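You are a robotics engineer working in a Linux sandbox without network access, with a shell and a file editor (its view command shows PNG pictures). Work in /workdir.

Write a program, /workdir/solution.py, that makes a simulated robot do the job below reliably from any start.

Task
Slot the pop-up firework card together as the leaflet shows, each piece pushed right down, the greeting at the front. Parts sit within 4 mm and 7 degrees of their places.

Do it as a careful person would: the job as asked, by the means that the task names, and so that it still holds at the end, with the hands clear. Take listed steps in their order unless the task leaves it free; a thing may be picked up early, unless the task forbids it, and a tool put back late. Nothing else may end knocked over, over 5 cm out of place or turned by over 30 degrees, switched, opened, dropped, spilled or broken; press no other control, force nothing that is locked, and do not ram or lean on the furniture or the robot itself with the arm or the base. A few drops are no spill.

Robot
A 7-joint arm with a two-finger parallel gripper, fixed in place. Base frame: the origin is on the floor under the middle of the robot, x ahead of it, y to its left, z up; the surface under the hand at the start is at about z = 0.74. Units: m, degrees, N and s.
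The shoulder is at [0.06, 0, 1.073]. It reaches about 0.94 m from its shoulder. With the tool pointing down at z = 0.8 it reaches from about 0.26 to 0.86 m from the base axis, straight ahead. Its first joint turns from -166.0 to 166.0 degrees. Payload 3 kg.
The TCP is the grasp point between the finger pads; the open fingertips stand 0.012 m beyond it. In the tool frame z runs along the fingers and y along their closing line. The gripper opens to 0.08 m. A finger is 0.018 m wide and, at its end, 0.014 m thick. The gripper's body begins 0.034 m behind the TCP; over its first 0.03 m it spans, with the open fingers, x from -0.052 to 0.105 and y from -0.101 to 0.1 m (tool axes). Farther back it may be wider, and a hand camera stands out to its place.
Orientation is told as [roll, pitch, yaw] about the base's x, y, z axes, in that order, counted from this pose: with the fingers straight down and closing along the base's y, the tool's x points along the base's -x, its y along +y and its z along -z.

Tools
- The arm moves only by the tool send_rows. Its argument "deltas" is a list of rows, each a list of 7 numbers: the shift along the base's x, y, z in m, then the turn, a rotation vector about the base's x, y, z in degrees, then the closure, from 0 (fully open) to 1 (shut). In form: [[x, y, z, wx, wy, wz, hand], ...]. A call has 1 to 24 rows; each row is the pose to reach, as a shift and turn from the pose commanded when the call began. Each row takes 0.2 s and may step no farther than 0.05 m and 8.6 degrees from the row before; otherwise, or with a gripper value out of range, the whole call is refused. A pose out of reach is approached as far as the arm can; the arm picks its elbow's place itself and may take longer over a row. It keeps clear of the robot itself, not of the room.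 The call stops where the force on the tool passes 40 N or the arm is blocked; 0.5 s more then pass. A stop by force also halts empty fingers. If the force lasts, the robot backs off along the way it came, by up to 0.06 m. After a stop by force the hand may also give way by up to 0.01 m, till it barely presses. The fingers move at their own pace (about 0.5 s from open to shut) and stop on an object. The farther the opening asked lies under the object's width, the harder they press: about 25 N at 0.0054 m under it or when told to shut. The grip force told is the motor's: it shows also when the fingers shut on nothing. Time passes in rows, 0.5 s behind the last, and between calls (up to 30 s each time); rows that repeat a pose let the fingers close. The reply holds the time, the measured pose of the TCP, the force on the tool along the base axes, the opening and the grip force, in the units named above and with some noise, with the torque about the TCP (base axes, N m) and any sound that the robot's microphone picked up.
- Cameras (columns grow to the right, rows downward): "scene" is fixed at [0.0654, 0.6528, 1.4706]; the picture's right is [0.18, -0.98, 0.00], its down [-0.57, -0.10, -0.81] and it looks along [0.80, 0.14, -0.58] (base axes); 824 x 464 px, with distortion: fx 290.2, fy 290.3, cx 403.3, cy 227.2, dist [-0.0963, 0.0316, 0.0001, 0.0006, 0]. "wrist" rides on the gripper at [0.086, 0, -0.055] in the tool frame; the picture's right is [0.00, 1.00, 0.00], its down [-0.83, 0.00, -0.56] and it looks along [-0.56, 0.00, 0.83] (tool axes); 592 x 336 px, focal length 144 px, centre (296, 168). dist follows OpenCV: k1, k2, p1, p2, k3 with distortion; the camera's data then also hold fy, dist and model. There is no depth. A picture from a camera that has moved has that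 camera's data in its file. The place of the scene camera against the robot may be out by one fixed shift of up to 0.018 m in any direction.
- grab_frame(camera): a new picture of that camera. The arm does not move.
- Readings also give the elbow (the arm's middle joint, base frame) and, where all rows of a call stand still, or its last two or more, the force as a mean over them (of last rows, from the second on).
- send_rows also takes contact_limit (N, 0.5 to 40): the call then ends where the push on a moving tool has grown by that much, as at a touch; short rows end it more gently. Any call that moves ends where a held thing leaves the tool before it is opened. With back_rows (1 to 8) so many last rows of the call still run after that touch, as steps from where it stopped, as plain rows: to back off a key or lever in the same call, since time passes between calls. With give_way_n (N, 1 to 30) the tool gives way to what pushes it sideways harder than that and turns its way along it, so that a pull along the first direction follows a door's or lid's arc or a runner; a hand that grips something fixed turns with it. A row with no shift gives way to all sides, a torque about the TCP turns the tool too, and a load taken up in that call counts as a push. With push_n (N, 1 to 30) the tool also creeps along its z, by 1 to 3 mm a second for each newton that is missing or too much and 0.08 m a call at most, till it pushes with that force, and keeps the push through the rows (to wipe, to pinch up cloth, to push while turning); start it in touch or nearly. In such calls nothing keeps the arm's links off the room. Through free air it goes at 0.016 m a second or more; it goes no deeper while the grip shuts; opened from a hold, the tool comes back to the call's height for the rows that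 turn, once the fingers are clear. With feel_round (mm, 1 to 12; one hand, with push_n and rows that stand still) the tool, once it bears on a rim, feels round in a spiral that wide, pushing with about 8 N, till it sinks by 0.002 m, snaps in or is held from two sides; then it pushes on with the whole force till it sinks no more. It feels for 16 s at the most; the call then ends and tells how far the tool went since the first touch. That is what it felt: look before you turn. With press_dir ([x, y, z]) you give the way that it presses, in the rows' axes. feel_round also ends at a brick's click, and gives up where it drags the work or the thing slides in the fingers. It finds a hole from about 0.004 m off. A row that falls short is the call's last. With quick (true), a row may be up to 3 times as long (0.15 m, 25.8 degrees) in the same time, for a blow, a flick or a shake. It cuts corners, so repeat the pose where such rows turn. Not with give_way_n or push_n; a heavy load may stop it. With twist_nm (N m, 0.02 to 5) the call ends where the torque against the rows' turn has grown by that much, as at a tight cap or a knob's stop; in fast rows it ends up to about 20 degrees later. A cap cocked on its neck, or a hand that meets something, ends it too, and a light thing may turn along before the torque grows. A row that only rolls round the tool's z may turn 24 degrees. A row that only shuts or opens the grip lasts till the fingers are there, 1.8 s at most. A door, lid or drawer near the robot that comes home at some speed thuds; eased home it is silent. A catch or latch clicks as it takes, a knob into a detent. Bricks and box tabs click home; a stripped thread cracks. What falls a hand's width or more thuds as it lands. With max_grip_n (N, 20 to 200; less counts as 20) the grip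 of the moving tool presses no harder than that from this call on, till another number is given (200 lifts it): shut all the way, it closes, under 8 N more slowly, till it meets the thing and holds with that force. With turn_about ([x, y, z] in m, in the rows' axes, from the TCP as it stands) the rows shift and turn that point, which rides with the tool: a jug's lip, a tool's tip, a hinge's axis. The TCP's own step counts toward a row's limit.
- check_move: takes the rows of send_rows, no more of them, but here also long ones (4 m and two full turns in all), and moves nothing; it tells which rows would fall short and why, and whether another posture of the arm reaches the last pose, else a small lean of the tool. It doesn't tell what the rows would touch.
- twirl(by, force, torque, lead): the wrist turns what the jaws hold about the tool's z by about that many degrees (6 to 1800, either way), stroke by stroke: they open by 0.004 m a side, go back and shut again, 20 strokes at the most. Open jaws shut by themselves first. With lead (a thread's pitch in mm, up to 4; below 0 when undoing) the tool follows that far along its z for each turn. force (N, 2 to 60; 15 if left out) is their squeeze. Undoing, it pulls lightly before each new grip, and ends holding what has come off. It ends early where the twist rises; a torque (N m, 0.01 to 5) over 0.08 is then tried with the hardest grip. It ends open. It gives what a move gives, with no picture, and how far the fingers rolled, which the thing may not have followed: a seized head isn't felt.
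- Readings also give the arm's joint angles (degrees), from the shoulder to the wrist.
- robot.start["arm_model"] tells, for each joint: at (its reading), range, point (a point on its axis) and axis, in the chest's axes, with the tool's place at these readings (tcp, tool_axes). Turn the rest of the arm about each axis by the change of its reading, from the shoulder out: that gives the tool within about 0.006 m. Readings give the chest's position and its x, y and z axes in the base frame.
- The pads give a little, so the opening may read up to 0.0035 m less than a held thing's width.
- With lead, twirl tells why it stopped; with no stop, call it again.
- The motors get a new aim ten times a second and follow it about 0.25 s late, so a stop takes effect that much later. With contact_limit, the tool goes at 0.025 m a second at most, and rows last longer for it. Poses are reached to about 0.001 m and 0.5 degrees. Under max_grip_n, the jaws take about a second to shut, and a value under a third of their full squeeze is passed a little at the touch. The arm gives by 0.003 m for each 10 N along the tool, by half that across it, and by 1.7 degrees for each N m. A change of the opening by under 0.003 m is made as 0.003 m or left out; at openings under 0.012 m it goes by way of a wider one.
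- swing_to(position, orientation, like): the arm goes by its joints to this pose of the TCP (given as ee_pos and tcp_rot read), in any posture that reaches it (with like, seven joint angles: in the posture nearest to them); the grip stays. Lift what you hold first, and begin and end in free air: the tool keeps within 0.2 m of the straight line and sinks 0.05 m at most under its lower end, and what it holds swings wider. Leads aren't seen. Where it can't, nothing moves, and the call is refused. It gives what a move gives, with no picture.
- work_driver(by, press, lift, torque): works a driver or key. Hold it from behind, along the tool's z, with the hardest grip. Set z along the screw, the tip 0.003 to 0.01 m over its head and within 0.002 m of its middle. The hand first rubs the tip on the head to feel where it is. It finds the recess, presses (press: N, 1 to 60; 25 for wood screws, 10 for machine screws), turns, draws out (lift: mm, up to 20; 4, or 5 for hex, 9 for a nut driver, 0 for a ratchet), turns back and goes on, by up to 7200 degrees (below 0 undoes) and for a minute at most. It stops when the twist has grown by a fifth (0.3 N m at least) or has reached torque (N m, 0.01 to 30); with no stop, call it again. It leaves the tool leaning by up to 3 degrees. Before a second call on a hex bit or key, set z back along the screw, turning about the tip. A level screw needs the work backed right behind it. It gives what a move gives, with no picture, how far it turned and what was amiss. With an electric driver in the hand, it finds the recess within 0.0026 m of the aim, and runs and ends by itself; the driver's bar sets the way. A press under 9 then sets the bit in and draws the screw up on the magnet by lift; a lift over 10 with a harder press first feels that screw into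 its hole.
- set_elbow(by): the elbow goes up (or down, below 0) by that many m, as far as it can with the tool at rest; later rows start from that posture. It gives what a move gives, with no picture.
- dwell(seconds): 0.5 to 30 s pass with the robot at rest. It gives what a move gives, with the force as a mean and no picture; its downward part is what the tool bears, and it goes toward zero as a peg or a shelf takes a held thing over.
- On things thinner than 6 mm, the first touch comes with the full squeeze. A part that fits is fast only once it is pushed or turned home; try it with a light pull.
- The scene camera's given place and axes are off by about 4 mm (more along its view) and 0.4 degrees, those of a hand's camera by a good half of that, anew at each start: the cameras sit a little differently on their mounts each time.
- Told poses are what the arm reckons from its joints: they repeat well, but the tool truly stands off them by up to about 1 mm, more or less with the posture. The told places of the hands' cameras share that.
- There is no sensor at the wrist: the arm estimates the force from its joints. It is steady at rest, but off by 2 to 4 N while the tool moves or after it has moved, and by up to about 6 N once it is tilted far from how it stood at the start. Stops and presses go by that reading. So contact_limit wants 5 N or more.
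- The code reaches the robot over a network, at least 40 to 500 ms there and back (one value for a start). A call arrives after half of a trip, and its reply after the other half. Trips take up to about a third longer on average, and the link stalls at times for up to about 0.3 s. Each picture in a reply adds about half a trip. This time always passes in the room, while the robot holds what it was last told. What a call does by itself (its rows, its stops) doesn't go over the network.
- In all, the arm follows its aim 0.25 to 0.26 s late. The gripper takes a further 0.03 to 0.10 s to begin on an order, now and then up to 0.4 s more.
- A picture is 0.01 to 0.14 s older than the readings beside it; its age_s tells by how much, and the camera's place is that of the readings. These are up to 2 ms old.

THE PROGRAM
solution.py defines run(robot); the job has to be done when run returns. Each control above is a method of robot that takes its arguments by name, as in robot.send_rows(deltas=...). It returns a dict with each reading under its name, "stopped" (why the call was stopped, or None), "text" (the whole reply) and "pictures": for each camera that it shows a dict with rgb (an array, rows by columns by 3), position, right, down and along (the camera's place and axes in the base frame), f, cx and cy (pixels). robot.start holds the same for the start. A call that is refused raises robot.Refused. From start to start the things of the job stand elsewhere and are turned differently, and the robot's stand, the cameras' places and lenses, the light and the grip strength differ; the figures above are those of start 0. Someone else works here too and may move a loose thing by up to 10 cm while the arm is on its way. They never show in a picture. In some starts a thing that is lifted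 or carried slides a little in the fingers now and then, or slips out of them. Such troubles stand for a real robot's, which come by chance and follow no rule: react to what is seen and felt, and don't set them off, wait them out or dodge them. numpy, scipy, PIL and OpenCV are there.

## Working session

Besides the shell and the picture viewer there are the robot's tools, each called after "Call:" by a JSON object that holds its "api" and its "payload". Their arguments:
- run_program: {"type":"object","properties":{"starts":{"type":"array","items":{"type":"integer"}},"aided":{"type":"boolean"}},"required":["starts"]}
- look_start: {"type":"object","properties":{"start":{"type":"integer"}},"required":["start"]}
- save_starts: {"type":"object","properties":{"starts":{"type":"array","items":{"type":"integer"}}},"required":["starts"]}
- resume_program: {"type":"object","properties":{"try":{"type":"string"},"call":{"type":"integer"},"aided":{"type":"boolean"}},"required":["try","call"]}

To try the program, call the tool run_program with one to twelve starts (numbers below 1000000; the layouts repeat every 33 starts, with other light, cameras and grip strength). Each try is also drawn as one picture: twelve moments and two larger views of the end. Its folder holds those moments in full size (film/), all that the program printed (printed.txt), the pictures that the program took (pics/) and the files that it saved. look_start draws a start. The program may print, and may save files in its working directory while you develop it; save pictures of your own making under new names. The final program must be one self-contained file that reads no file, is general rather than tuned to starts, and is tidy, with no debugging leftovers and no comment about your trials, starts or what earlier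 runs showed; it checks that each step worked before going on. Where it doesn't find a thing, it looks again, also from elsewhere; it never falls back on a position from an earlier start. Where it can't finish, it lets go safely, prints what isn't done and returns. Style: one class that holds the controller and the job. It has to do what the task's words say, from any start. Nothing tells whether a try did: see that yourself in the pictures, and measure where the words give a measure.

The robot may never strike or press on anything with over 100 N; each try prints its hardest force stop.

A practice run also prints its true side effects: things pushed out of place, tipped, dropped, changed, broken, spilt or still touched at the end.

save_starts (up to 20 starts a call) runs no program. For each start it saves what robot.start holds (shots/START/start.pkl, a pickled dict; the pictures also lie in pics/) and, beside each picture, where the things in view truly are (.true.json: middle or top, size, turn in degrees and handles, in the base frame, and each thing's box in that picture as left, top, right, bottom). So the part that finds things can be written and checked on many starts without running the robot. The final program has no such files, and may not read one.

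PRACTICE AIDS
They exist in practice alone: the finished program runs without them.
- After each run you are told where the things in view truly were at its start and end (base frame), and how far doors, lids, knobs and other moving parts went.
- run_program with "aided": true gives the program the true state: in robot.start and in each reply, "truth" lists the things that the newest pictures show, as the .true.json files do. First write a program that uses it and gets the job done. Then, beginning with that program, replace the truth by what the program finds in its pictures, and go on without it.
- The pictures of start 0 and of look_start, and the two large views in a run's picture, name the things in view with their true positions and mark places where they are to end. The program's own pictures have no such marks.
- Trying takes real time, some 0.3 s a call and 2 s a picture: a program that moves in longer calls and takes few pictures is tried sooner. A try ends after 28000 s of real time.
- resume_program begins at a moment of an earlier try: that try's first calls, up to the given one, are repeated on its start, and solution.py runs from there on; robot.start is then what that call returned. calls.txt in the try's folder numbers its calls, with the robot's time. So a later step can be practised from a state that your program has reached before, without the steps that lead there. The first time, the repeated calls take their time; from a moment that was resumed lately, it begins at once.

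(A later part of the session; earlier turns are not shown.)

```bash
cd /workdir && wc -l core.py dev.py && cat core.py
```

```text
  770 core.py
   75 dev.py
  845 total
"""Slots the pop-up firework card together, guided by the wrist camera and by touch.

A pose on the table is (x, y, yaw). In a thing's own frame x points to the right, y to the back
and z up from the table. The hand's frame is the base frame turned with the tool, at the TCP.
"""
import itertools
from types import SimpleNamespace as Record

import cv2
import numpy as np
from scipy.spatial import ConvexHull, cKDTree
from scipy.spatial.transform import Rotation

MM = 1e-3
UP = np.array([0.0, 0.0, 1.0])
TABLE = 0.74
REACH = 0.78
CLEAR = 0.945
WIDE = 0.08
BODY = 34 * MM

# The leaflet's rows from front to back: name, height in mm, colours from left to right.
LEAFLET = (("short", 63.5, ("pink", "yellow", "teal")),
           ("medium", 89.5, ("yellow", "teal", "pink")),
           ("tall", 115.5, ("teal", "pink", "yellow")))
# For each colour its hue and the least saturation that sets it off from wood and grey.
TINTS = {"pink": (340, 0.15), "yellow": (44, 0.42), "teal": (178, 0.06)}
HEAD = 17.5 * MM
JOINT = 16 * MM * UP


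def heading(yaw):
    return np.array([np.cos(np.radians(yaw)), np.sin(np.radians(yaw)), 0.0])


def wrap(angle, period=360):
    return (angle + period / 2) % period - period / 2


def turned(angles):
    return Rotation.from_euler("xyz", angles, degrees=True)


def to_world(pose, points):
    axes = np.array([heading(pose[2]), heading(pose[2] + 90), UP])
    return np.asarray(points, float) @ axes + [pose[0], pose[1], TABLE]


def to_local(pose, points):
    axes = np.array([heading(pose[2]), heading(pose[2] + 90), UP])
    return (np.asarray(points, float) - [pose[0], pose[1], TABLE]) @ axes.T


def box(x, y, length, width, low, high):
    """The two corners, in m, of a box whose middle, size and heights are in mm."""
    return np.array([[x - length / 2, y - width / 2, low], [x + length / 2, y + width / 2, high]]) * MM


def edge_points(boxes, spacing=3 * MM):
    """Points along the edges of boxes: place, direction, and the way out of the box."""
    found = []
    for corners, axis, (i, j) in itertools.product(boxes, range(3), np.ndindex(2, 2)):
        a, b = (axis + 1) % 3, (axis + 2) % 3
        low, high = corners[0, axis] + 2 * MM, corners[1, axis] - 2 * MM
        for t in np.linspace(low, high, int(max(high - low, 0) / spacing + 0.99)):
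            row = np.zeros((3, 3))
            row[0, [axis, a, b]] = t, corners[i, a], corners[j, b]
            row[1, axis] = 1
            row[2, [a, b]] = 2 * i - 1, 2 * j - 1
            found.append(row)
    return np.array(found)


def blocked(starts, end, boxes):
    """Which of the straight lines from starts to end pass through one of the boxes."""
    step = np.where(np.abs(end - starts) < 1e-9, 1e-9, end - starts)
    t = (np.asarray(boxes)[None] - starts[:, None, None]) / step[:, None, None]
    enter, leave = t.min(2).max(2), t.max(2).min(2)
    return ((leave > np.maximum(enter, 0)) & (enter < 1)).any(1)


def distance(pose, corners, points):
    """The least level distance from a box to the points, negative where one lies inside it."""
    local = to_local(pose, points).reshape(-1, 3)[:, :2]
    out = np.maximum(corners[0, :2] - local, local - corners[1, :2])
    return np.min(np.linalg.norm(np.maximum(out, 0), axis=1) + np.minimum(out.max(1), 0), initial=1.0)


def outline(thing, pose):
    low, high = thing.boxes[0]
    t = np.linspace(0, 1, 12)[:, None]
    corners = np.array([low, [high[0], low[1], 0], [high[0], high[1], 0], [low[0], high[1], 0]])
    return to_world(pose, np.vstack([a + t * (b - a) for a, b in zip(corners, np.roll(corners, 1, 0))]))


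def hand_room(tcp, yaw, tops):
    """The level distance from the gripper's body and camera to the tops that stand as high as they do."""
    tops = tops[tops[:, 2] > tcp[2] + BODY - 6 * MM]
    return min(distance([*tcp[:2], yaw], part, tops) for part in (box(0, 0, 104, 202, 0, 0), box(-81, 0, 58, 110, 0, 0)))


def sample(image, pixels):
    pixels = np.asarray(pixels, np.float32)
    flat = pixels.reshape(len(pixels), -1, 2)
    values = cv2.remap(image, flat, None, cv2.INTER_CUBIC, borderMode=cv2.BORDER_REPLICATE)
    return values.reshape(pixels.shape[:-1] + image.shape[2:])


def make_view(picture, gap):
    """A wrist picture, balanced on the grey of the room, with its slopes in linear light."""
    rgb = picture["rgb"].astype(np.float32)
    room = rgb[:210].reshape(-1, 3)
    room = room[room.sum(1) > 0.6 * np.median(room.sum(1))]
    warmth = (room[:, 0] - room[:, 2]) / room.sum(1)
    rgb = rgb / np.median(room[warmth <= np.percentile(warmth, 40)], 0)
    tones = cv2.GaussianBlur(cv2.cvtColor(rgb ** 2.2 / 2.2, cv2.COLOR_RGB2YCrCb), (0, 0), 0.6)
    return Record(rgb=rgb, light=cv2.GaussianBlur(rgb.mean(2), (0, 0), 2) + 0.1, slopes=np.gradient(tones, axis=(1, 0)),
                  gap=gap, f=picture["f"], centre=np.array([picture["cx"], picture["cy"]]) - 0.5,
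                  place=np.array(picture["position"], float),
                  axes=np.array([picture["right"], picture["down"], picture["along"]], float))


def camera(view, mount):
    """The camera's place and axes; mount is its shift and turn from where it is told to sit."""
    return view.place + mount[:3] @ view.axes, Rotation.from_rotvec(mount[3:], degrees=True).as_matrix().T @ view.axes


def project(view, mount, points):
    place, axes = camera(view, mount)
    local = (points - place) @ axes.T
    return view.centre + view.f * local[..., :2] / np.maximum(local[..., 2:], 1e-3)


def in_sight(view, pixels):
    """Which pixels lie in the picture and are not covered by the gripper."""
    u, v = np.abs(pixels[..., 0] - view.centre[0]), pixels[..., 1] - view.centre[1]
    finger = (v > 36) & (u > 690 * view.gap - 5) & (u < 28 + 790 * view.gap + (v - 36) * (0.5 + 5.3 * view.gap))
    return (u < view.centre[0] - 5) & (v > 5 - view.centre[1]) & (v < 118) & ~finger


def wood(rgb):
    return np.clip(((rgb[..., 0] - rgb[..., 2]) / (rgb.sum(-1) + 0.3) - 0.05) / 0.03, -1, 1)


def navy(rgb):
    return np.clip(np.minimum((0.55 - rgb[..., :2].mean(-1)) / 0.15, (rgb[..., 2] - rgb[..., 0] + 0.05) / 0.05), -1, 1)


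def tinted(rgb, colour):
    hue, saturation, value = np.moveaxis(cv2.cvtColor(np.maximum(rgb, 0), cv2.COLOR_RGB2HSV), -1, 0)
    middle, least = TINTS[colour]
    return (np.clip((35 - np.abs(wrap(hue - middle))) / 15, 0, 1) * np.clip((saturation - least) / 0.18, 0, 1)
            * np.clip((value - 0.1) / 0.1, 0, 1))


def visible_edges(view, mount, thing, pose, rough):
    """The edge points of a thing that this view shows, with their pixels and outward normals."""
    place, along, out = np.moveaxis(thing.edges, 1, 0)
    eye = to_local(pose, camera(view, mount)[0])
    lifted = place + 0.3 * MM * out * np.where(place[:, 2:] < 1e-6, [1, 1, -1], 1)
    pixels = project(view, mount, to_world(pose, place))
    tangent = project(view, mount, to_world(pose, place + MM * along)) - pixels
    length = np.linalg.norm(tangent, axis=1)
    normal = tangent[:, ::-1] * [1, -1] / np.maximum(length, 1e-9)[:, None]
    outward = project(view, mount, to_world(pose, place + 0.1 * MM * out)) - pixels
    normal *= np.where((outward * normal).sum(1) < 0, -1, 1)[:, None]
    faces = ((eye - place) * out > 0).sum(1)
    creases = len(thing.boxes) > 1 and not rough
    keep = in_sight(view, pixels) & ~blocked(lifted, eye, thing.boxes) & (length > 0.1) & ((faces == 1) | (creases & (faces == 2)))
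    if rough:
        keep &= place[:, 2] <= thing.boxes[0][1, 2]
        keep &= (np.abs(place[:, :2]) > thing.boxes[0][1, :2] - MM).any(1)
    place, pixels, normal = place[keep], pixels[keep], normal[keep]
    keep = np.ones(len(place), bool)
    if creases and len(place):
        i, j = cKDTree(pixels).query_pairs(3.5, output_type="ndarray").T
        apart = np.abs(((pixels[i] - pixels[j]) * normal[i]).sum(1))
        crowded = (np.abs((normal[i] * normal[j]).sum(1)) > 0.9) & (apart > 0.3) & (apart < 2.5)
        keep[i[crowded]] = keep[j[crowded]] = False
    return place[keep], pixels[keep], normal[keep]


def find_edges(view, pixels, normal, reach, material=None):
    """For each point the offset along its normal to the best step in the picture, and that step's height.

    With a material, the step sought is the one where that material ends.
    """
    steps = np.arange(-reach, reach + 0.01, 0.25)
    line = pixels[:, None] + steps[:, None] * normal[:, None]
    if material:
        inner, outer = (material(sample(view.rgb, line + side * normal[:, None])) for side in (-1.5, 1.5))
        height = 0.1 * cv2.GaussianBlur(np.maximum(inner - outer, 0), (13, 1), 3)
    else:
        slope = sum(sample(view.slopes[k], line) * normal[:, None, k:k + 1] for k in (0, 1))
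        height = np.linalg.norm(slope, axis=2) / sample(view.light, pixels)[:, None]
    peak = (height[:, 1:-1] >= height[:, :-2]) & (height[:, 1:-1] > height[:, 2:])
    best = np.argmax(peak * height[:, 1:-1] * np.exp(-(steps[1:-1] / reach) ** 2), 1)
    rows = np.arange(len(best))
    a, b, c = (height[rows, best + k] for k in range(3))
    return steps[best + 1] + 0.125 * np.clip((a - c) / np.minimum(a - 2 * b + c, -1e-9), -1, 1), b * peak[rows, best]


def fit(thing, pose, views, mount, rough=(), fine=(4, 2.5, 1.5, 1.5), calibrate=False):
    """Moves a thing until its edges lie on those of the views; gives pose, mount and the share of edges found."""
    x = np.r_[pose, mount]
    free = 9 if calibrate else 3
    scale = np.array([MM, MM, 0.3, MM, MM, MM, 0.2, 0.2, 0.2])[:free]
    prior = np.array([0.01, 0.01, 0.01, 0.1, 0.1, 0.1, 0.25, 0.25, 0.25])[:free]
    share = 0.0
    for reach, material in [(r, thing.material) for r in rough] + [(r, None) for r in fine]:
        matches, height = [], []
        for view in views:
            place, pixels, normal = visible_edges(view, x[3:], thing, x[:3], material is not None)
            if len(place):
                offset, step = find_edges(view, pixels, normal, reach, material)
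                matches.append((view, place, pixels + offset[:, None] * normal, normal))
                height.extend(step)
        if len(height) < 60:
            return x[:3], x[3:], 0.0

        def misses(x):
            return np.concatenate([((project(view, x[3:], to_world(x[:3], place)) - seen) * normal).sum(1)
                                   for view, place, seen, normal in matches])

        height = np.array(height)
        slopes = np.array([misses(x + np.pad(step, (0, 9 - free))) - misses(x) for step in np.diag(scale)]).T
        for _ in range(5):
            miss = misses(x)
            weight = height ** 2 / (height ** 2 + 0.05 ** 2) / (1 + (miss / (0.25 * reach)) ** 2) ** 2
            pull = prior * np.r_[0, 0, 0, x[3:free] / scale[3:]]
            x[:free] -= scale * np.linalg.solve(slopes.T @ (slopes * weight[:, None]) + np.diag(prior),
                                                slopes.T @ (weight * miss) + pull)
        share = float(np.mean((np.abs(misses(x)) < 0.6) & (height > 0.02)))
    return x[:3], x[3:], share


def search(thing, views, mount, centre, radius, cell=4 * MM):
    """The likeliest places and yaws of a thing, judged by its material in a plan of the table."""
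    size = thing.boxes[0][1]
    ticks = np.arange(-radius - 0.2, radius + 0.2, cell)
    x, y = np.meshgrid(ticks + centre[0], ticks + centre[1])
    total, seen = np.zeros(x.shape), np.zeros(x.shape)
    for view in views:
        pixels = project(view, mount, np.dstack([x, y, np.full(x.shape, TABLE + min(size[2], 0.025))]))
        shown = in_sight(view, pixels)
        total += shown * thing.material(sample(view.rgb, pixels))
        seen += shown
    plan = np.float32(total / np.maximum(seen, 1))
    dx, dy = np.meshgrid(*[np.arange(-48, 49) * cell] * 2)
    yaws, scores = np.arange(0, 180, 5), []
    for yaw in yaws:
        c, s = heading(yaw)[:2]
        beyond = np.maximum(np.abs(dx * c + dy * s) - size[0], np.abs(dy * c - dx * s) - size[1])
        inside, rim, ring = beyond < 0, (beyond < 0) & (beyond > -0.016), (beyond > 0) & (beyond < 0.02)
        scores.append(cv2.filter2D(plan, -1, np.float32(inside / inside.sum() + rim / rim.sum() - 2 * ring / ring.sum()) / 4))
    best, turn = np.max(scores, 0), np.argmax(scores, 0)
    best[np.hypot(x - centre[0], y - centre[1]) > radius] = -1
    poses = []
    while len(poses) < 4 and best.max() > 0.3:
        i = np.unravel_index(np.argmax(best), best.shape)
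        poses.append(np.array([x[i], y[i], yaws[turn[i]]]))
        best[np.hypot(x - x[i], y - y[i]) < 0.08] = -1
    return poses


def find_head(views, mount, pose, middle, colour, span=12):
    """How well a firework's head of this colour shows near its middle, and how far off it is along x and y."""
    shifts = np.array(list(itertools.product(np.arange(-span, span + 0.1, 0.75), repeat=2))) * MM
    spokes = np.array([heading(a)[[1, 2, 0]] for a in range(15, 360, 15)])
    spokes = spokes[spokes[:, 2] > -0.9]
    places = middle + np.pad(shifts, ((0, 0), (0, 1)))
    scores = []
    for view in views:
        eye = to_local(pose, camera(view, mount)[0]) - middle
        rings = [project(view, mount, to_world(pose, places[:, None] + r * MM * spokes)) for r in (12.5, 14, 18, 20)]
        if abs(eye[1]) > 0.35 * np.linalg.norm(eye) and in_sight(view, rings[0]).mean() > 0.9:
            tint = cv2.GaussianBlur(tinted(view.rgb, colour), (0, 0), 0.7)
            scores.append(sum(sign * sample(tint, ring).mean(1) for sign, ring in zip((0.5, 0.5, -0.5, -0.5), rings)))
    score = np.mean(scores, 0) if scores else np.zeros(len(shifts))
    weight = np.exp((score - score.max()) / 0.02)
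    return score.max(), weight @ shifts / weight.sum()


def find_slide(view, mount, tcp, angles, piece, foot):
    """How a held piece has moved in the fingers: forward, up, and its pitch about the TCP in degrees.

    The camera sees the piece edge-on, as a light or dark strip whose two ends tell this.
    """
    def ends(slide):
        moved = turned((0, slide[2], 0)).apply(piece.ends + foot) + [slide[0], 0, slide[1]]
        return project(view, mount, tcp + turned(angles).apply(moved))

    def solve(spread, seen):
        slide, used = np.zeros(3), slice(2 - len(seen), 2)
        for _ in range(3):
            slopes = np.array([(ends(slide + 0.1 * step) - ends(slide))[used] @ way * 10 for step in np.diag(spread)]).T
            miss = (seen - ends(slide)[used]) @ way + slopes @ (slide / spread)
            slide = spread * (slopes.T @ np.linalg.solve(slopes @ slopes.T + 0.3 ** 2 * np.eye(len(seen)), miss))
        return slide

    def end(guess, outward, reach):
        for span, material in ((reach, lambda rgb: piece.shade * np.log(np.abs(rgb.mean(-1)) + 0.05)), (1.5, None)):
            guess = guess + find_edges(view, guess[None], outward[None], span, material)[0] * outward
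        return guess

    loose, firm = np.array([0.5 * MM, 5 * MM, 2.0]), np.array([0.4 * MM, 1 * MM, 0.2])
< truncated lines 311-504 >
...ount, wall))[..., 0] + 0.02
        return red[np.abs(x) < 0.028].mean() / red[np.abs(x) > 0.036].mean()

    def read_colours(self):
        """Finds which end of the cut-out board is its front, and which colour stands in which pocket."""
        views = []
        for turn in (-20, 25, 0):
            views.append(self.look_at(self.board.pose, self.azimuth(self.board.pose) + turn, 0.17, 0.97))
            if not self.track(self.board, views[-1]):
                views = []
            readings = []
            for half in (0, 180):
                pose, homes, scores = self.board.pose + [0, 0, half], [], []
                for row in (self.cutouts[i:i + 3] for i in (0, 3, 6)):
                    pockets = [np.r_[x * MM, row[0].home[1:]] for x in (-66, 0, 66)]
                    match = [[find_head(views, self.mount, pose, pocket + (piece.height - HEAD) * UP, piece.colour, 4.5)[0]
                              for pocket in pockets] for piece in row]
                    order = max(itertools.permutations(range(3)), key=lambda o: sum(m[k] for m, k in zip(match, o)))
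                    homes += [pockets[k] for k in order]
                    scores += [m[k] for m, k in zip(match, order)]
                readings.append((min(scores), pose, homes))
            score, pose, homes = max(readings, key=lambda reading: reading[0])
            if score > 0.25:
                self.board.pose = pose
                for piece, home in zip(self.cutouts, homes):
                    piece.home = home
                return
        raise RuntimeError("the nine cut-outs are not all to be seen on their board")

    # Making room

    def grip_point(self, piece, pose, place):
        return to_world(pose, place + (piece.height - piece.depth) * UP)

    def tops(self, pieces, base=None):
        """Points along the top edges of these pieces, where they now stand."""
        points = [np.zeros((0, 3))]
        for piece in pieces:
            pose, place = (self.base.pose if base is None else base, piece.slot) if piece.placed else (piece.holder.pose, piece.home)
            points.append(to_world(pose, place + piece.height * UP + np.linspace(-0.5, 0.5, 7)[:, None] * piece.width * heading(piece.turn)))
        return np.vstack(points)

    def on_table(self, point):
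        """How far a point lies inside the area that the things covered at first."""
        return -np.max(self.hull[:, :2] @ point[:2] + self.hull[:, 2])

    def rail(self, pose):
        return to_world(pose, [0, -85 * MM, 25 * MM])

    def rack_spot(self, pieces, base):
        """The nearest pose of the strut board that brings these pieces within reach and leaves the base room."""
        now = self.rack.pose
        beyond = max(self.radius(to_world(now, piece.home)) for piece in pieces) - REACH
        if beyond <= 0:
            return now
        card = np.vstack([self.tops([p for p in self.cutouts if p.placed]), outline(self.base, self.base.pose) + 50 * MM * UP])
        options = []
        for way, turn, extra in itertools.product(range(-60, 61, 10), (0, -10, 10), (4 * MM, 10 * MM, 20 * MM)):
            shift = -(beyond / np.cos(np.radians(way)) + extra) * heading(self.azimuth(to_world(now, pieces[-1].home)) + way)
            pose = now + [*shift[:2], turn]
            if max(self.radius(to_world(pose, piece.home)) for piece in pieces) < REACH:
                room = self.on_table(pose) - 15 * MM
                if base is not None:
                    room = min([room, hand_room(self.rail(pose), pose[2] + 90, card)] + [
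                        distance(now + t * (pose - now), self.rack.boxes[0], outline(self.base, base)) for t in (0.5, 1)])
                options.append((min(room, 20 * MM) - 0.2 * np.linalg.norm(shift) - abs(turn) * 0.3 * MM, room, pose))
        _, room, pose = max(options, key=lambda option: option[0], default=(0, -1, now))
        if room < 2 * MM and base is not None:
            raise RuntimeError(f"there is no room to bring the {pieces[0].name} within reach")
        return pose

    def base_spot(self, yaw):
        """The pose near the base's own that leaves the hand and the boards the most room."""
        now, later = self.base.pose, self.rack_spot([self.backdrop], None)
        first = self.tops(self.cutouts + [self.backdrop])
        options = []
        for x, y in itertools.product(np.arange(-45, 46, 5) * MM, np.arange(-45, 11, 5) * MM):
            pose = np.r_[(now + x * heading(yaw) + y * heading(yaw + 90))[:2], yaw]
            middle = to_world(pose, [0, 0, 0])
            rooms = [distance(thing.pose, thing.boxes[0], middle) - 85 * MM for thing in (self.board, self.rack)]
            rooms += [distance(later, self.rack.boxes[0], outline(self.base, pose)), REACH - 0.03 - self.radius(pose),
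                      self.on_table(pose) - min(self.on_table(now) - 20 * MM, 45 * MM), 68 * MM - np.hypot(x, y)]
            rooms += [hand_room(self.grip_point(piece, pose, piece.slot), yaw + piece.turn, first)
                      for piece in self.struts[::2] + self.cutouts[:3:2]]
            options.append((min(min(rooms), 25 * MM) - 0.15 * np.hypot(x, y), pose))
        return max(options, key=lambda option: option[0])[1]

    def slide(self, thing, spot, turn, opening, goal, lift):
        """Pinches a thing at a spot of its own frame and takes it along the table to a new pose."""
        self.fingers(opening)
        for _ in range(4):
            start = thing.pose
            self.travel(to_world(start, spot + 0.11 * UP), (0, 0, start[2] + turn))
            if self.track(thing, self.look()):
                break
            if np.abs(outline(thing, thing.pose) - outline(thing, start)).max() > 10 * MM:
                return
        start = thing.pose
        self.go(to_world(start, spot + 0.035 * UP), (0, 0, start[2] + turn))
        if self.move(to_world(start, spot), (0, 0, start[2] + turn), step=5 * MM, contact_limit=8) and self.fingers(0) > 1.5 * MM:
            change = np.r_[goal[:2] - start[:2], wrap(goal[2] - start[2])]
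            count = int(max(np.linalg.norm(change[:2]) / (6 * MM), abs(change[2]) / 4)) + 1
            path = [(start, lift)] + [(start + change * (i + 1) / count, lift) for i in range(count)] + [(start + change, 0)]
            origin, yaw = to_world(start, spot), start[2]
            for i in range(0, len(path), 20):
                part = [(to_world(pose, spot + height * UP), pose[2]) for pose, height in path[i:i + 20]]
                if not self.send([(*(point - origin), 0, 0, angle - yaw) for point, angle in part], contact_limit=15):
                    break
                origin, yaw = part[-1]
            yaw = start[2] + wrap(self.angles[2] - turn - start[2])
            thing.pose = np.r_[(self.tcp - to_world([0, 0, yaw], spot))[:2], yaw]
        self.fingers(opening)
        self.go(self.tcp + 0.03 * UP, self.angles, step=0.01)
        self.rise(TABLE + spot[2] + 0.11)
        self.track(thing, self.look())

    def face_front(self):
        """Turns the base, stroke by stroke, until its greeting faces the way the cut-outs do."""
        front, back = self.greeting(-1), self.greeting(1)
        if back > front:
            self.base.pose[2] += 180
        goal = self.base_spot(self.board.pose[2])
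        behind = self.base.pose[:2] @ heading(goal[2] + 90)[:2] + 0.165
        for _ in range(8):
            now = self.base.pose
            left = wrap(goal[2] - now[2])
            if abs(left) < 8 and np.linalg.norm(goal[:2] - now[:2]) < 8 * MM:
                break
            fence = [to_world([0, 0, goal[2]], [x, behind, 0.15]) for x in np.arange(-1, 1, 0.02)]
            tops = np.vstack([self.tops(self.cutouts + [self.backdrop]), fence])
            strokes = []
            for wall, side, share in itertools.product(range(0, 360, 90), (90, -90), (1, 0.8, 0.6, 0.45, 0.3, 0)):
                spot = (61 if wall % 180 else 65) * MM * heading(wall) + 20 * MM * heading(wall + 90) * (wall % 180 > 0) + 44 * MM * UP
                end = np.r_[goal[:2], now[2] + share * left]
                path = [now + t * (end - now) for t in np.linspace(0, 1, 9)]
                wrist = [self.wrist_turn(to_world(pose, spot), pose[2] + wall + side) for pose in path]
                if -95 < min(wrist) and max(wrist) < 185 and np.abs(np.diff(wrist)).max() < 90:
                    room = min(min(hand_room(to_world(pose, spot), pose[2] + wall + side, tops),
                                   REACH + 0.01 - self.radius(to_world(pose, spot))) for pose in path)
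                    gain = share * abs(left) + 1000 * np.linalg.norm(goal[:2] - now[:2])
                    if room > 3 * MM and gain > 6:
                        strokes.append((min(room, 15 * MM) / MM * 8 + gain + room / MM * 0.1, spot, wall + side, end))
            if not strokes:
                break
            _, spot, turn, end = max(strokes, key=lambda stroke: stroke[0])
            self.slide(self.base, spot, turn, 20 * MM, end, 2 * MM)
        if abs(wrap(goal[2] - self.base.pose[2])) > 25 or self.greeting(-1) < 1.2:
            raise RuntimeError("the greeting could not be brought to the front")

    def shift_rack(self, plan):
        for _ in range(3):
            goal = plan()
            if np.abs(outline(self.rack, goal) - outline(self.rack, self.rack.pose)).max() < 4 * MM:
                return
            self.slide(self.rack, to_local(self.rack.pose, self.rail(self.rack.pose)), 90, 35 * MM, goal, 0)

    # Building

    def take(self, piece):
        """Picks a piece from its holder, and gives the place of its foot in the hand's frame."""
        holder, opening = piece.holder, 20 * MM
        self.fingers(opening)
        for _ in range(6):
            if holder is self.rack:
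                waiting = [p for p in self.struts if not p.placed] or [piece]
                self.shift_rack(lambda: self.rack_spot(waiting, self.base.pose))
                self.fingers(opening)
            point = self.grip_point(piece, holder.pose, piece.home)
            self.travel(np.r_[point[:2], max(point[2] + 0.045, 0.89)], (0, 0, holder.pose[2] + piece.turn))
            if not self.track(holder, self.look()):
                continue
            point, angles = self.grip_point(piece, holder.pose, piece.home), np.array([0, 0, holder.pose[2] + piece.turn])
            self.go(point + 0.028 * UP, angles)
            if self.move(point, angles, step=5 * MM, contact_limit=8):
                if 1.5 * MM < self.fingers(0) < 5 * MM:
                    foot = turned(self.angles).inv().apply(to_world(holder.pose, piece.home) - self.tcp)
                    self.held, foot[1] = piece, 0
                    self.nudge(0.02 * UP, 5)
                    return foot
            self.fingers(opening)
            self.go(self.tcp + 0.045 * UP, self.angles, step=0.01)
        raise RuntimeError(f"the {piece.name} could not be picked up")

    def holding(self):
        if self.state["finger_gap"] < 1.2 * MM:
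            piece, self.held = self.held, None
            raise RuntimeError(f"the {piece.name} slipped out of the fingers")

    def hand_pose(self, piece, foot, pitch, above, lean=0.0):
        """The hand's pose that holds a piece this far above its seat, leaning forward about the middle of its joint."""
        yaw = self.base.pose[2] + piece.turn
        upright = turned((-lean, 0, yaw))
        hand = upright * turned((0, -pitch, 0))
        joint = to_world(self.base.pose, piece.slot + JOINT + above * UP)
        return joint - upright.apply(JOINT) - hand.apply(foot), hand.as_euler("xyz", degrees=True)

    def put(self, piece, first_foot):
        """Lowers the held piece into its slots, presses it home and lets go."""
        height = max(self.tops([p for p in self.pieces if p is not piece])[:, 2].max() + 0.025 - first_foot[2], CLEAR)
        foot, pitch = first_foot, 0.0
        for _ in range(6):
            point, angles = self.hand_pose(piece, foot, pitch, 0)
            self.travel(np.r_[point[:2], height], angles, height)
            self.holding()
            if not self.track(self.base, self.look()):
                continue
            point, angles = self.hand_pose(piece, foot, pitch, 38 * MM + 0.3 * min(piece.height, 0.12))
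            self.go(point - 0.03 * heading(angles[2]) * (piece is self.backdrop), angles)
            self.holding()
            view = self.look()
            if not self.track(self.base, view):
                continue
            forward, up, pitch = find_slide(view, self.mount, self.tcp, self.angles, piece, first_foot)
            foot = turned((0, pitch, 0)).apply(first_foot) + [forward, 0, up]
            if self.insert(piece, foot, pitch):
                self.fingers(13 * MM)
                self.held, piece.placed = None, True
                self.nudge(0.025 * UP, 5)
                return
            self.nudge(0.03 * UP, 6)
        raise RuntimeError(f"the {piece.name} does not go into its slots")

    def insert(self, piece, foot, pitch):
        """Lines the foot up on the way down, then goes on without corrections, which would only shake it."""
        def miss():
            joint = foot + turned((0, pitch, 0)).apply(JOINT)
            return to_world(self.base.pose, piece.slot + JOINT) - self.tcp - turned(self.angles).apply(joint)

        self.go(*self.hand_pose(piece, foot, pitch, 40 * MM, piece.lean))
        for _ in range(6):
            if not self.nudge(np.r_[0.5 * miss()[:2], -3 * MM], contact_limit=6):
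                return False
        if not self.nudge((miss()[2] + 2 * MM) * UP, 12, contact_limit=6):
            return False
        start = self.tcp[2]
        for i in range(1, 12):
            self.nudge(-0.6 * MM * UP)
            pressed = self.tcp[2] - (start - 0.6 * MM * i)
            if pressed > 1.1 * MM:
                seated = abs(miss()[2]) < 4 * MM
                self.nudge((pressed + 0.6 * MM) * UP, 2)
                return seated
        return False

    def inspect(self):
        views = [self.look_at(self.base.pose, self.base.pose[2] + 90 + turn, 0.09, CLEAR) for turn in (-25, 25)]
        self.track(self.base, views[-1])
        return [find_head(views, self.mount, self.base.pose, piece.slot + (piece.height - HEAD) * UP, piece.colour)
                for piece in self.cutouts]

    def build(self):
        self.survey()
        self.read_colours()
        self.hull = ConvexHull(np.vstack([outline(t, t.pose) for t in (self.base, self.board, self.rack)])[:, :2]).equations
        home = self.rack.pose.copy()
        self.face_front()
        for piece in self.pieces:
            self.put(piece, self.take(piece))
        if np.linalg.norm(self.rack.pose[:2] - home[:2]) > 25 * MM:
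            self.shift_rack(lambda: home)
        self.inspect()

    def run(self):
        try:
            self.build()
        except (RuntimeError, self.robot.Refused) as trouble:
            print(f"Not finished: {trouble}.")


def run(robot):
    CardBuilder(robot).run()
```

```bash
cd /workdir && cat dev.py && cat tmp/ld.py && cat tmp/t8.py && cat tmp/held.py && ls runs
```

```text
# ---- development logging ----
import pickle, time, traceback
np.set_printoptions(suppress=True, linewidth=200, precision=3)
_Core = CardBuilder
import builtins
def print(*a):
    line = ' '.join(str(x) for x in a); open('log.txt', 'a').write(line + '\n')
    if line.startswith(('Not', 'FINAL', 'HEADS', 'Trace', '!')): builtins.print(line)
_fs = find_slide
def find_slide(*a):
    r = _fs(*a); print('   slide', (np.array(r[:3]) * [1e3, 1e3, 1]).round(2), *r[3:]); return r
class CardBuilder(_Core):
    n = 0; tag = 'survey'; truth = None; calls = 0
    def send(self, rows, **k):
        r = super().send(rows, **k); self.calls += 1
        self.trace.append((self.tag, rows[-1], self.state['ee_pos'], self.state['tcp_rot'], self.state['wrist_force'], self.state['finger_gap'], self.state['clock']))
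        if not r: print('   STOP', self.state['stopped'][:70], self.tcp, self.state['wrist_force'])
        if 'sound' in self.state or 'heard' in self.state['text']: print('   SOUND', [l for l in self.state['text'].split('\n') if 'sound' in l or 'heard' in l])
        return r
    def look(self):
        o = self.robot.grab_frame(camera='wrist'); p = dict(o['pictures']['wrist'])
        self.truth = o.get('truth')
        p.update(ee=self.state['ee_pos'], rot=self.state['tcp_rot'], gap=self.state['finger_gap'], truth=self.truth, tag=self.tag, mount=self.mount,
                 poses=[t.pose for t in (self.base, self.board, self.rack)], held=self.held and self.held.name, foot=getattr(self, 'lastfoot', None))
        pickle.dump(p, open('v%03d.pkl' % self.n, 'wb')); self.n += 1
        return make_view(p, p['gap'])
    def err(self, thing):
        for t in self.truth or []:
            if t['name'].endswith(thing.name): return ((thing.pose - [*t['centre'][:2], t['yaw']]) * [1e3, 1e3, 0]).round(1)[:2], float(round(wrap(thing.pose[2] - t['yaw']), 1))
    def track(self, thing, view):
        old = thing.pose.copy(); sh = fit(thing, thing.pose, [view], self.mount)[2]
        r = super().track(thing, view)
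        print('  track v%03d' % (self.n - 1), thing.name, r, '%.2f' % sh, ((thing.pose - old) * [1e3, 1e3, 1]).round(2), self.err(thing) or ''); return r
    def locate(self, thing, *a):
        r = super().locate(thing, *a); print(' locate', thing.name, r, thing.pose, r and self.err(thing)); return r
    def calibrate(self):
        r = super().calibrate(); print(' mount', self.mount * [1e3, 1e3, 1e3, 1, 1, 1]); return r
    def greeting(self, s):
        r = super().greeting(s); print(' greeting', s, round(r, 3)); return r
    def slide(self, thing, spot, turn, opening, goal, lift):
        print(' slide', thing.name, thing.pose, '->', goal, spot, turn); self.tag = 'slide'; return super().slide(thing, spot, turn, opening, goal, lift)
    def card(self):
        if not self.truth: return ''
        o = {}; st = []; bd = ''
        for t in self.truth:
            x, y, z = to_local(self.base.pose, t['centre']) * 1e3
            if abs(x) > 70 or abs(y) > 70 or z > 110: continue
            if 'firework' in t['name']:
                c = round(x / 40); r = ['short', 'medium', 'tall'].index(t['name'].split()[0]); o[r, c] = (x - 40 * c, y + 39 - 26 * r, t['tilt'])
            if 'strut' in t['name']: st.append((round(x), round(y), t['tilt']))
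            if 'backd' in t['name']: bd = 'bd %+.0f,%+.0f/%d' % (x, y - 39, t['tilt'])
        return ' '.join('%d,%d/%d' % s for s in sorted(st)) + ' | ' + ' '.join('%+.0f,%+.0f/%d' % o[k] for k in sorted(o)) + ' ' + bd
    def take(self, piece):
        self.tag = 'take ' + piece.name; self.save(piece)
        print(piece.name, 'clock', self.state['clock'], 'call', self.calls + self.n)
        self.lastfoot = super().take(piece); print('   foot', self.lastfoot * 1e3); return self.lastfoot
    def save(self, piece):
        pickle.dump(dict(mount=self.mount, poses=[t.pose for t in (self.base, self.board, self.rack)], homes=[p.home for p in self.pieces], placed=[p.placed for p in self.pieces], hull=self.hull, opening=self.opening, call=self.calls + self.n), open('state%02d.pk' % self.pieces.index(piece) if False else 'state%02d.pk' % [p.name for p in self.pieces].index(piece.name), 'wb'))
    def insert(self, piece, foot, pitch, *a):
        self.tag = 'insert ' + piece.name; r = super().insert(piece, foot, pitch, *a)
        p, ang = self.hand_pose(piece, foot, pitch, 0, piece.lean)
        print('   insert', r, 'off', ((self.tcp - p) * 1e3).round(1), wrap(self.angles - ang).round(1), self.state['wrist_force']); return r
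    def put(self, piece, *a):
        self.tag = 'put ' + piece.name; r = super().put(piece, *a)
        if self.truth: self.tag = 'after'; self.look(); print('   CARD', self.card())
        return r
    def inspect(self):
        self.tag = 'inspect'; r = super().inspect(); print('HEADS', ' '.join('%.2f(%+.1f,%+.1f)' % (s, *(d * 1e3)) for s, d in r)); print('FINAL', self.card()); return r
    def run(self):
        self.trace = []
        try: super().run()
        except Exception: print(traceback.format_exc())
        pickle.dump(self.trace, open('trace.pk', 'wb')); print('cpu', time.process_time())
import sys, pickle, numpy as np, cv2
sys.path.insert(0,'/workdir')
import core
from core import *
np.set_printoptions(suppress=True, linewidth=200, precision=3)
def ld(run, n):
    import glob
    d = glob.glob('/workdir/runs/%03d_*' % run)[0]
    p = pickle.load(open('%s/v%03d.pkl' % (d, n), 'rb'))
    return p, make_view(p, p['gap'])
class R: 
    start = {'chest position':[0,0,1.073]}
def builder():
    return CardBuilder(R)
def tile(ims, cols, name='/workdir/tmp/m.png'):
    h=max(i.shape[0] for i in ims); w=max(i.shape[1] for i in ims)
    ims=[np.pad(i,((0,h-i.shape[0]),(0,w-i.shape[1]),(0,0))) for i in ims]
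    while len(ims)%cols: ims.append(ims[0]*0)
    cv2.imwrite(name, np.vstack([np.hstack(ims[i:i+cols]) for i in range(0,len(ims),cols)])[...,::-1])
def big(p, s=3, box=None):
    im=cv2.resize(p['rgb'],None,fx=s,fy=s,interpolation=cv2.INTER_CUBIC); return im
def dots(im, px, s, col=(255,0,0), r=1):
    for u,v in np.asarray(px).reshape(-1,2):
        if abs(u)<5000 and abs(v)<5000: cv2.circle(im,(int(round((u+.5)*s-.5)),int(round((v+.5)*s-.5))),r,col,-1)
def lds(run, s, n):
    p = pickle.load(open('/workdir/runs/%03d_start%d/v%03d.pkl' % (run, s, n), 'rb'))
    return p, make_view(p, p['gap'])
def nviews(run, s):
    import glob
    return len(glob.glob('/workdir/runs/%03d_start%d/v*.pkl' % (run, s)))
import sys; sys.path.insert(0,'/workdir/tmp')
from held import *
b=builder()
for a in sys.argv[1:]:
    run,s=map(int,a.split(':'))
    for n in range(nviews(run,s)):
        p,v=lds(run,s,n)
        if p['held']:
            piece,d,t=true_slide(p,b)
            sl=find_slide(v,p['mount'],np.array(p['ee']),np.array(p['rot']),piece,p['foot'])
            c=p['foot']+piece.height/2*UP
            e=(turned((0,sl[2],0)).apply(c)+[sl[0],0,sl[1]]-c)*1e3
            print(s,n,p['held'][:14].ljust(14),'true',d[[0,2]].round(1),t['tilt'],'est',e[[0,2]].round(1),'%.1f'%sl[2])
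import sys; sys.path.insert(0,'/workdir/tmp')
from ld import *
def true_slide(p, b):
    piece=[q for q in b.pieces if q.name==p['held']][0]
    hand=turned(p['rot']); exp=np.array(p['ee'])+hand.apply(p['foot']+piece.height/2*UP)
    t=min(p['truth'],key=lambda t:np.linalg.norm(np.array(t['centre'])-exp))
    return piece, hand.inv().apply(np.array(t['centre'])-exp)*1e3, t
if __name__=='__main__':
    b=builder(); run,s=int(sys.argv[1]),int(sys.argv[2])
    for n in range(nviews(run,s)):
        p,v=lds(run,s,n)
        if p['held']:
            piece,d,t=true_slide(p,b); print(n,p['held'],d.round(1),t['tilt'],round(wrap(t['yaw']-p['rot'][2],180),1),p['gap'])
002_start1
004_start6
005_start6
006_start6
007_start6
008_start6
009_start6
010_start6
011_start6
012_start0
012_start1
012_start10
012_start11
012_start12
012_start2
012_start3
012_start4
012_start5
012_start7
012_start8
012_start9
013_start1
013_start6
014_start1
015_start0
015_start1
015_start2
015_start6
```

```bash
cd /workdir && sed -n 305,510p core.py
```

```text
    loose, firm = np.array([0.5 * MM, 5 * MM, 2.0]), np.array([0.4 * MM, 1 * MM, 0.2])
    bottom, top = ends([0, -4 * MM, 0])
    way = (top - bottom) / np.linalg.norm(top - bottom)
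    top = end(top, way, 18)
    bottom = end(ends(solve(loose * [1, 1, 0.1], np.array([top])))[0], -way, 5)
    slide = solve(loose, np.array([bottom, top]))
    return slide if slide[1] < -1.5 * MM or abs(slide[2] * foot[2]) > 0.09 else solve(firm, np.array([bottom, top]))


def make_thing(name, material, boxes):
    return Record(name=name, material=material, boxes=boxes, edges=edge_points(boxes), pose=None)


def make_piece(name, holder, home, slot, turn, width, height, seat, depth, ends, colour=None, lean=0, shade=1):
    """A flat piece; lengths in mm. turn is the hand's yaw in the frames of holder and base, depth that of the
    grip under the top, and ends are the corners between which the camera sees it, from the middle of the foot."""
    return Record(name=name, holder=holder, home=np.r_[home, 9] * MM, slot=np.r_[slot, seat] * MM + [0, 0.4 * MM, 0], turn=turn,
                  width=width * MM, height=height * MM, depth=depth * MM, ends=np.insert(ends, 1, 0, axis=1) * MM,
                  colour=colour, lean=lean, shade=shade, placed=False)


class CardBuilder:
    """Moves the arm, keeps track of the things on the table and builds the card."""

    def __init__(self, robot):
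        self.robot, self.state = robot, robot.start
        self.shoulder = np.array(robot.start["chest position"]) + [0.06, 0, 0]
        self.opening, self.mount, self.held = WIDE, np.zeros(6), None
        self.base = make_thing("base", navy, [box(0, 0, 133, 125, 0, 50)])
        self.board = make_thing("cut-out board", wood, [box(0, 0, 210, 220, 0, 9)] + [
            box(x, y, 34, 16, 9, 23) for x in (-66, 0, 66) for y in (-75, 0, 75)])
        self.rack = make_thing("strut board", wood, [box(0, 0, 190, 250, 0, 9), box(0, 85, 133, 16, 9, 23)] + [
            box(x, -40, 16, 148.5, 9, 23) for x in (-60, 0, 60)])
        self.struts = [make_piece(f"{side} strut", self.rack, (60 * i, -40), (40 * i, 0), 90, 137, 28, 22, -1,
                                  [(-68.5, 0), (-9, 28)])
                       for side, i in (("left", -1), ("middle", 0), ("right", 1))]
        self.cutouts = [make_piece(f"{size} {colour} cut-out", self.board, (66 * (i - 1), 75 * (row - 1)),
                                   (40 * (i - 1), 26 * row - 39), 180, 35, height, 26, 5,
                                   [(-11, 0), (-8.75, height - 2.35)],
                                   colour, 3 * (row > 0))
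                        for row, (size, height, colours) in enumerate(LEAFLET) for i, colour in enumerate(colours)]
        self.backdrop = make_piece("backdrop", self.rack, (0, 85), (0, 39), 180, 121, 138, 26, 8,
                                   [(-60.5, 0), (60.5, 138)], shade=-1)
        self.pieces = self.struts + self.cutouts + [self.backdrop]

    # The arm

    @property
    def tcp(self):
        return np.array(self.state["ee_pos"], float)

    @property
    def angles(self):
        return np.array(self.state["tcp_rot"], float)

    def azimuth(self, point):
        return np.degrees(np.arctan2(point[1] - self.shoulder[1], point[0] - self.shoulder[0]))

    def radius(self, point):
        return np.hypot(point[0] - self.shoulder[0], point[1] - self.shoulder[1])

    def wrist_turn(self, point, yaw):
        """The hand's yaw against the arm's plane, counted through the middle of the wrist's range."""
        return 45 + wrap(yaw - self.azimuth(point) - 45)

    def send(self, rows, **limits):
        rows = [[float(value) for value in (*row, 1 - self.opening / WIDE)] for row in rows]
        self.state = self.robot.send_rows(deltas=rows, **limits)
        return not self.state["stopped"]

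    def move(self, goal, angles, step=0.035, turn=7.0, **limits):
        """Goes straight to a pose from the measured one, which also takes out what the last move missed."""
        goal, angles, start, first = np.array(goal, float), np.array(angles, float), self.tcp, self.angles
        angles[2] = self.azimuth(goal) + self.wrist_turn(goal, angles[2])
        first[2] = self.azimuth(start) + self.wrist_turn(start, first[2])
        count = int(max(np.linalg.norm(goal - start) / step, np.abs(angles - first).sum() / turn)) + 1
        path = [(start + t * (goal - start), turned(first + t * (angles - first))) for t in np.linspace(0, 1, count + 1)]
        for i in range(0, count, 22):
            origin, back = path[i][0], path[i][1].inv()
            if not self.send([(*(p - origin), *(r * back).as_rotvec(degrees=True)) for p, r in path[i + 1:i + 23]], **limits):
                return False
        return np.linalg.norm(self.tcp - goal) < 5 * MM

    def go(self, goal, angles, **pace):
        if not self.move(goal, angles, **pace):
            raise RuntimeError(f"the hand did not get to {np.round(goal, 3)}: {self.state['stopped'] or 'out of reach'}")

    def nudge(self, shift, rows=1, **limits):
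        return self.send([(*(np.asarray(shift) * (i + 1) / rows), 0, 0, 0) for i in range(rows)], **limits)

    def fingers(self, opening):
        self.opening = opening
        self.send([np.zeros(6)] * 3)
        return self.state["finger_gap"]

    def rise(self, height):
        if height > self.tcp[2] + 2 * MM:
            self.go([*self.tcp[:2], height], self.angles)

    def travel(self, goal, angles, height=CLEAR):
        """Goes up, across at a height that clears everything on the table, and down."""
        if np.linalg.norm(self.tcp[:2] - goal[:2]) > 8 * MM or abs(wrap(self.angles[2] - angles[2])) > 5:
            self.rise(height)
            self.go([*goal[:2], max(height, goal[2])], angles)
        if abs(self.tcp[2] - goal[2]) > 2 * MM or np.linalg.norm(self.tcp[:2] - goal[:2]) > 1 * MM:
            self.go(goal, angles)

    # Looking

    def look(self):
        return make_view(self.robot.grab_frame(camera="wrist")["pictures"]["wrist"], self.state["finger_gap"])

    def look_at(self, point, yaw, back, height):
        """A view from behind a point along this yaw, with the hand turned as near to it as the wrist allows."""
        eye = np.r_[point[:2], height] - (back + 0.086) * heading(yaw)
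        yaw = self.azimuth(eye) + np.clip(self.wrist_turn(eye, yaw), -90, 180)
        goal = eye + 0.086 * heading(yaw)
        goal -= max(self.radius(goal) - REACH + 0.03, 0) * heading(self.azimuth(goal))
        self.travel(goal, (0, 0, yaw), min(CLEAR, max(height, self.tcp[2])) if self.held is None else CLEAR)
        return self.look()

    def locate(self, thing, views, centre, radius):
        """Searches the views for a thing; a known one keeps the nearest of the yaws in which it looks alike."""
        fits = []
        for guess in search(thing, views, self.mount, centre, radius):
            guess = fit(thing, guess, views, self.mount, rough=(14, 10, 6), fine=())[0]
            fits += [fit(thing, guess + [0, 0, turn], views, self.mount, rough=(8, 4), calibrate=not self.mount.any())
                     for turn in range(0, 360 if thing is self.rack else 180, 90)]
        pose, _, share = max(fits, key=lambda result: result[2], default=(None, None, 0))
        if share < (0.7 if thing is self.base else 0.55):
            return False
        if thing.pose is not None and thing is not self.rack:
            pose[2] = thing.pose[2] + wrap(pose[2] - thing.pose[2], 180)
        thing.pose = pose
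        return True

    def track(self, thing, view):
        """Updates a thing's pose from a near view, and tells whether it still stood where it was thought to."""
        pose, _, share = fit(thing, thing.pose, [view], self.mount)
        shift = np.abs(outline(thing, pose) - outline(thing, thing.pose)).max()
        if share > 0.55 and shift < 8 * MM:
            thing.pose = pose
            return shift < 2 * MM
        self.rise(CLEAR + (self.held.height if self.held else 0) * 0.7)
        self.find_again(thing)
        return False

    def find_again(self, thing):
        views = [self.look()]
        for turn in (0, 70, -50, None):
            if self.locate(thing, views, thing.pose, 0.2):
                return
            if turn is not None:
                views.append(self.look_at(thing.pose, self.azimuth(thing.pose) + turn, 0.1, 1.03))
        raise RuntimeError(f"the {thing.name} is no longer to be seen")

    def survey(self):
        """Finds the base, calibrates the camera on it, and then finds the boards."""
        first, views = self.azimuth(self.tcp), []
        for azimuth in (first, first / 2 + 10, 20, 45, -10, 70, 30):
            views = views[-1:] + [self.look_at(self.shoulder + 0.47 * heading(azimuth), azimuth, 0, 1.05)]
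            if len(views) > 1 and self.locate(self.base, views, self.shoulder + 0.35 * heading(azimuth), 0.55):
                views = self.calibrate()
                if views:
                    break
        else:
            raise RuntimeError("the base is nowhere to be seen")
        for thing in (self.board, self.rack):
            for turn in (60, -60, 0, None):
                if self.locate(thing, views, self.base.pose, 0.5):
                    break
                if turn is None:
                    raise RuntimeError(f"the {thing.name} is nowhere to be seen")
                views = views[-2:] + [self.look_at(self.base.pose, self.azimuth(self.base.pose) + turn, 0.03, 1.03)]

    def calibrate(self):
        """Turns the hand above the base at two heights and solves for how the camera sits on its mount."""
        pose, mount, views = self.base.pose, self.mount, []
        for height, turns in ((0.98, (-90, 0, 90, 180)), (0.88, (180, 90, 0, -90))):
            views += [self.look_at(self.base.pose, self.azimuth(pose) + turn, 0, height) for turn in turns]
            pose, mount, share = fit(self.base, pose, views, mount, fine=(6, 4, 2.5, 1.5, 1.5), calibrate=True)
            if share < 0.85:
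                return []
        self.base.pose, self.mount = pose, mount
        return views[:4]

    def greeting(self, side):
        """How much brighter than its ends the middle of the base's front (-1) or back (1) wall is, through its print."""
        for _ in range(3):
            view = self.look_at(self.base.pose, self.base.pose[2] - 90 * side, 0.09, 0.92)
            if self.track(self.base, view):
                break
        x, z = np.meshgrid(np.linspace(-0.055, 0.055, 110), np.linspace(0.022, 0.03, 9))
        wall = to_world(self.base.pose, np.dstack([x, np.full(x.shape, 0.0625 * side), z]))
        red = sample(view.rgb, project(view, self.mount, wall))[..., 0] + 0.02
        return red[np.abs(x) < 0.028].mean() / red[np.abs(x) > 0.036].mean()

    def read_colours(self):
        """Finds which end of the cut-out board is its front, and which colour stands in which pocket."""
        views = []
        for turn in (-20, 25, 0):
            views.append(self.look_at(self.board.pose, self.azimuth(self.board.pose) + turn, 0.17, 0.97))
            if not self.track(self.board, views[-1]):
                views = []
            readings = []
```

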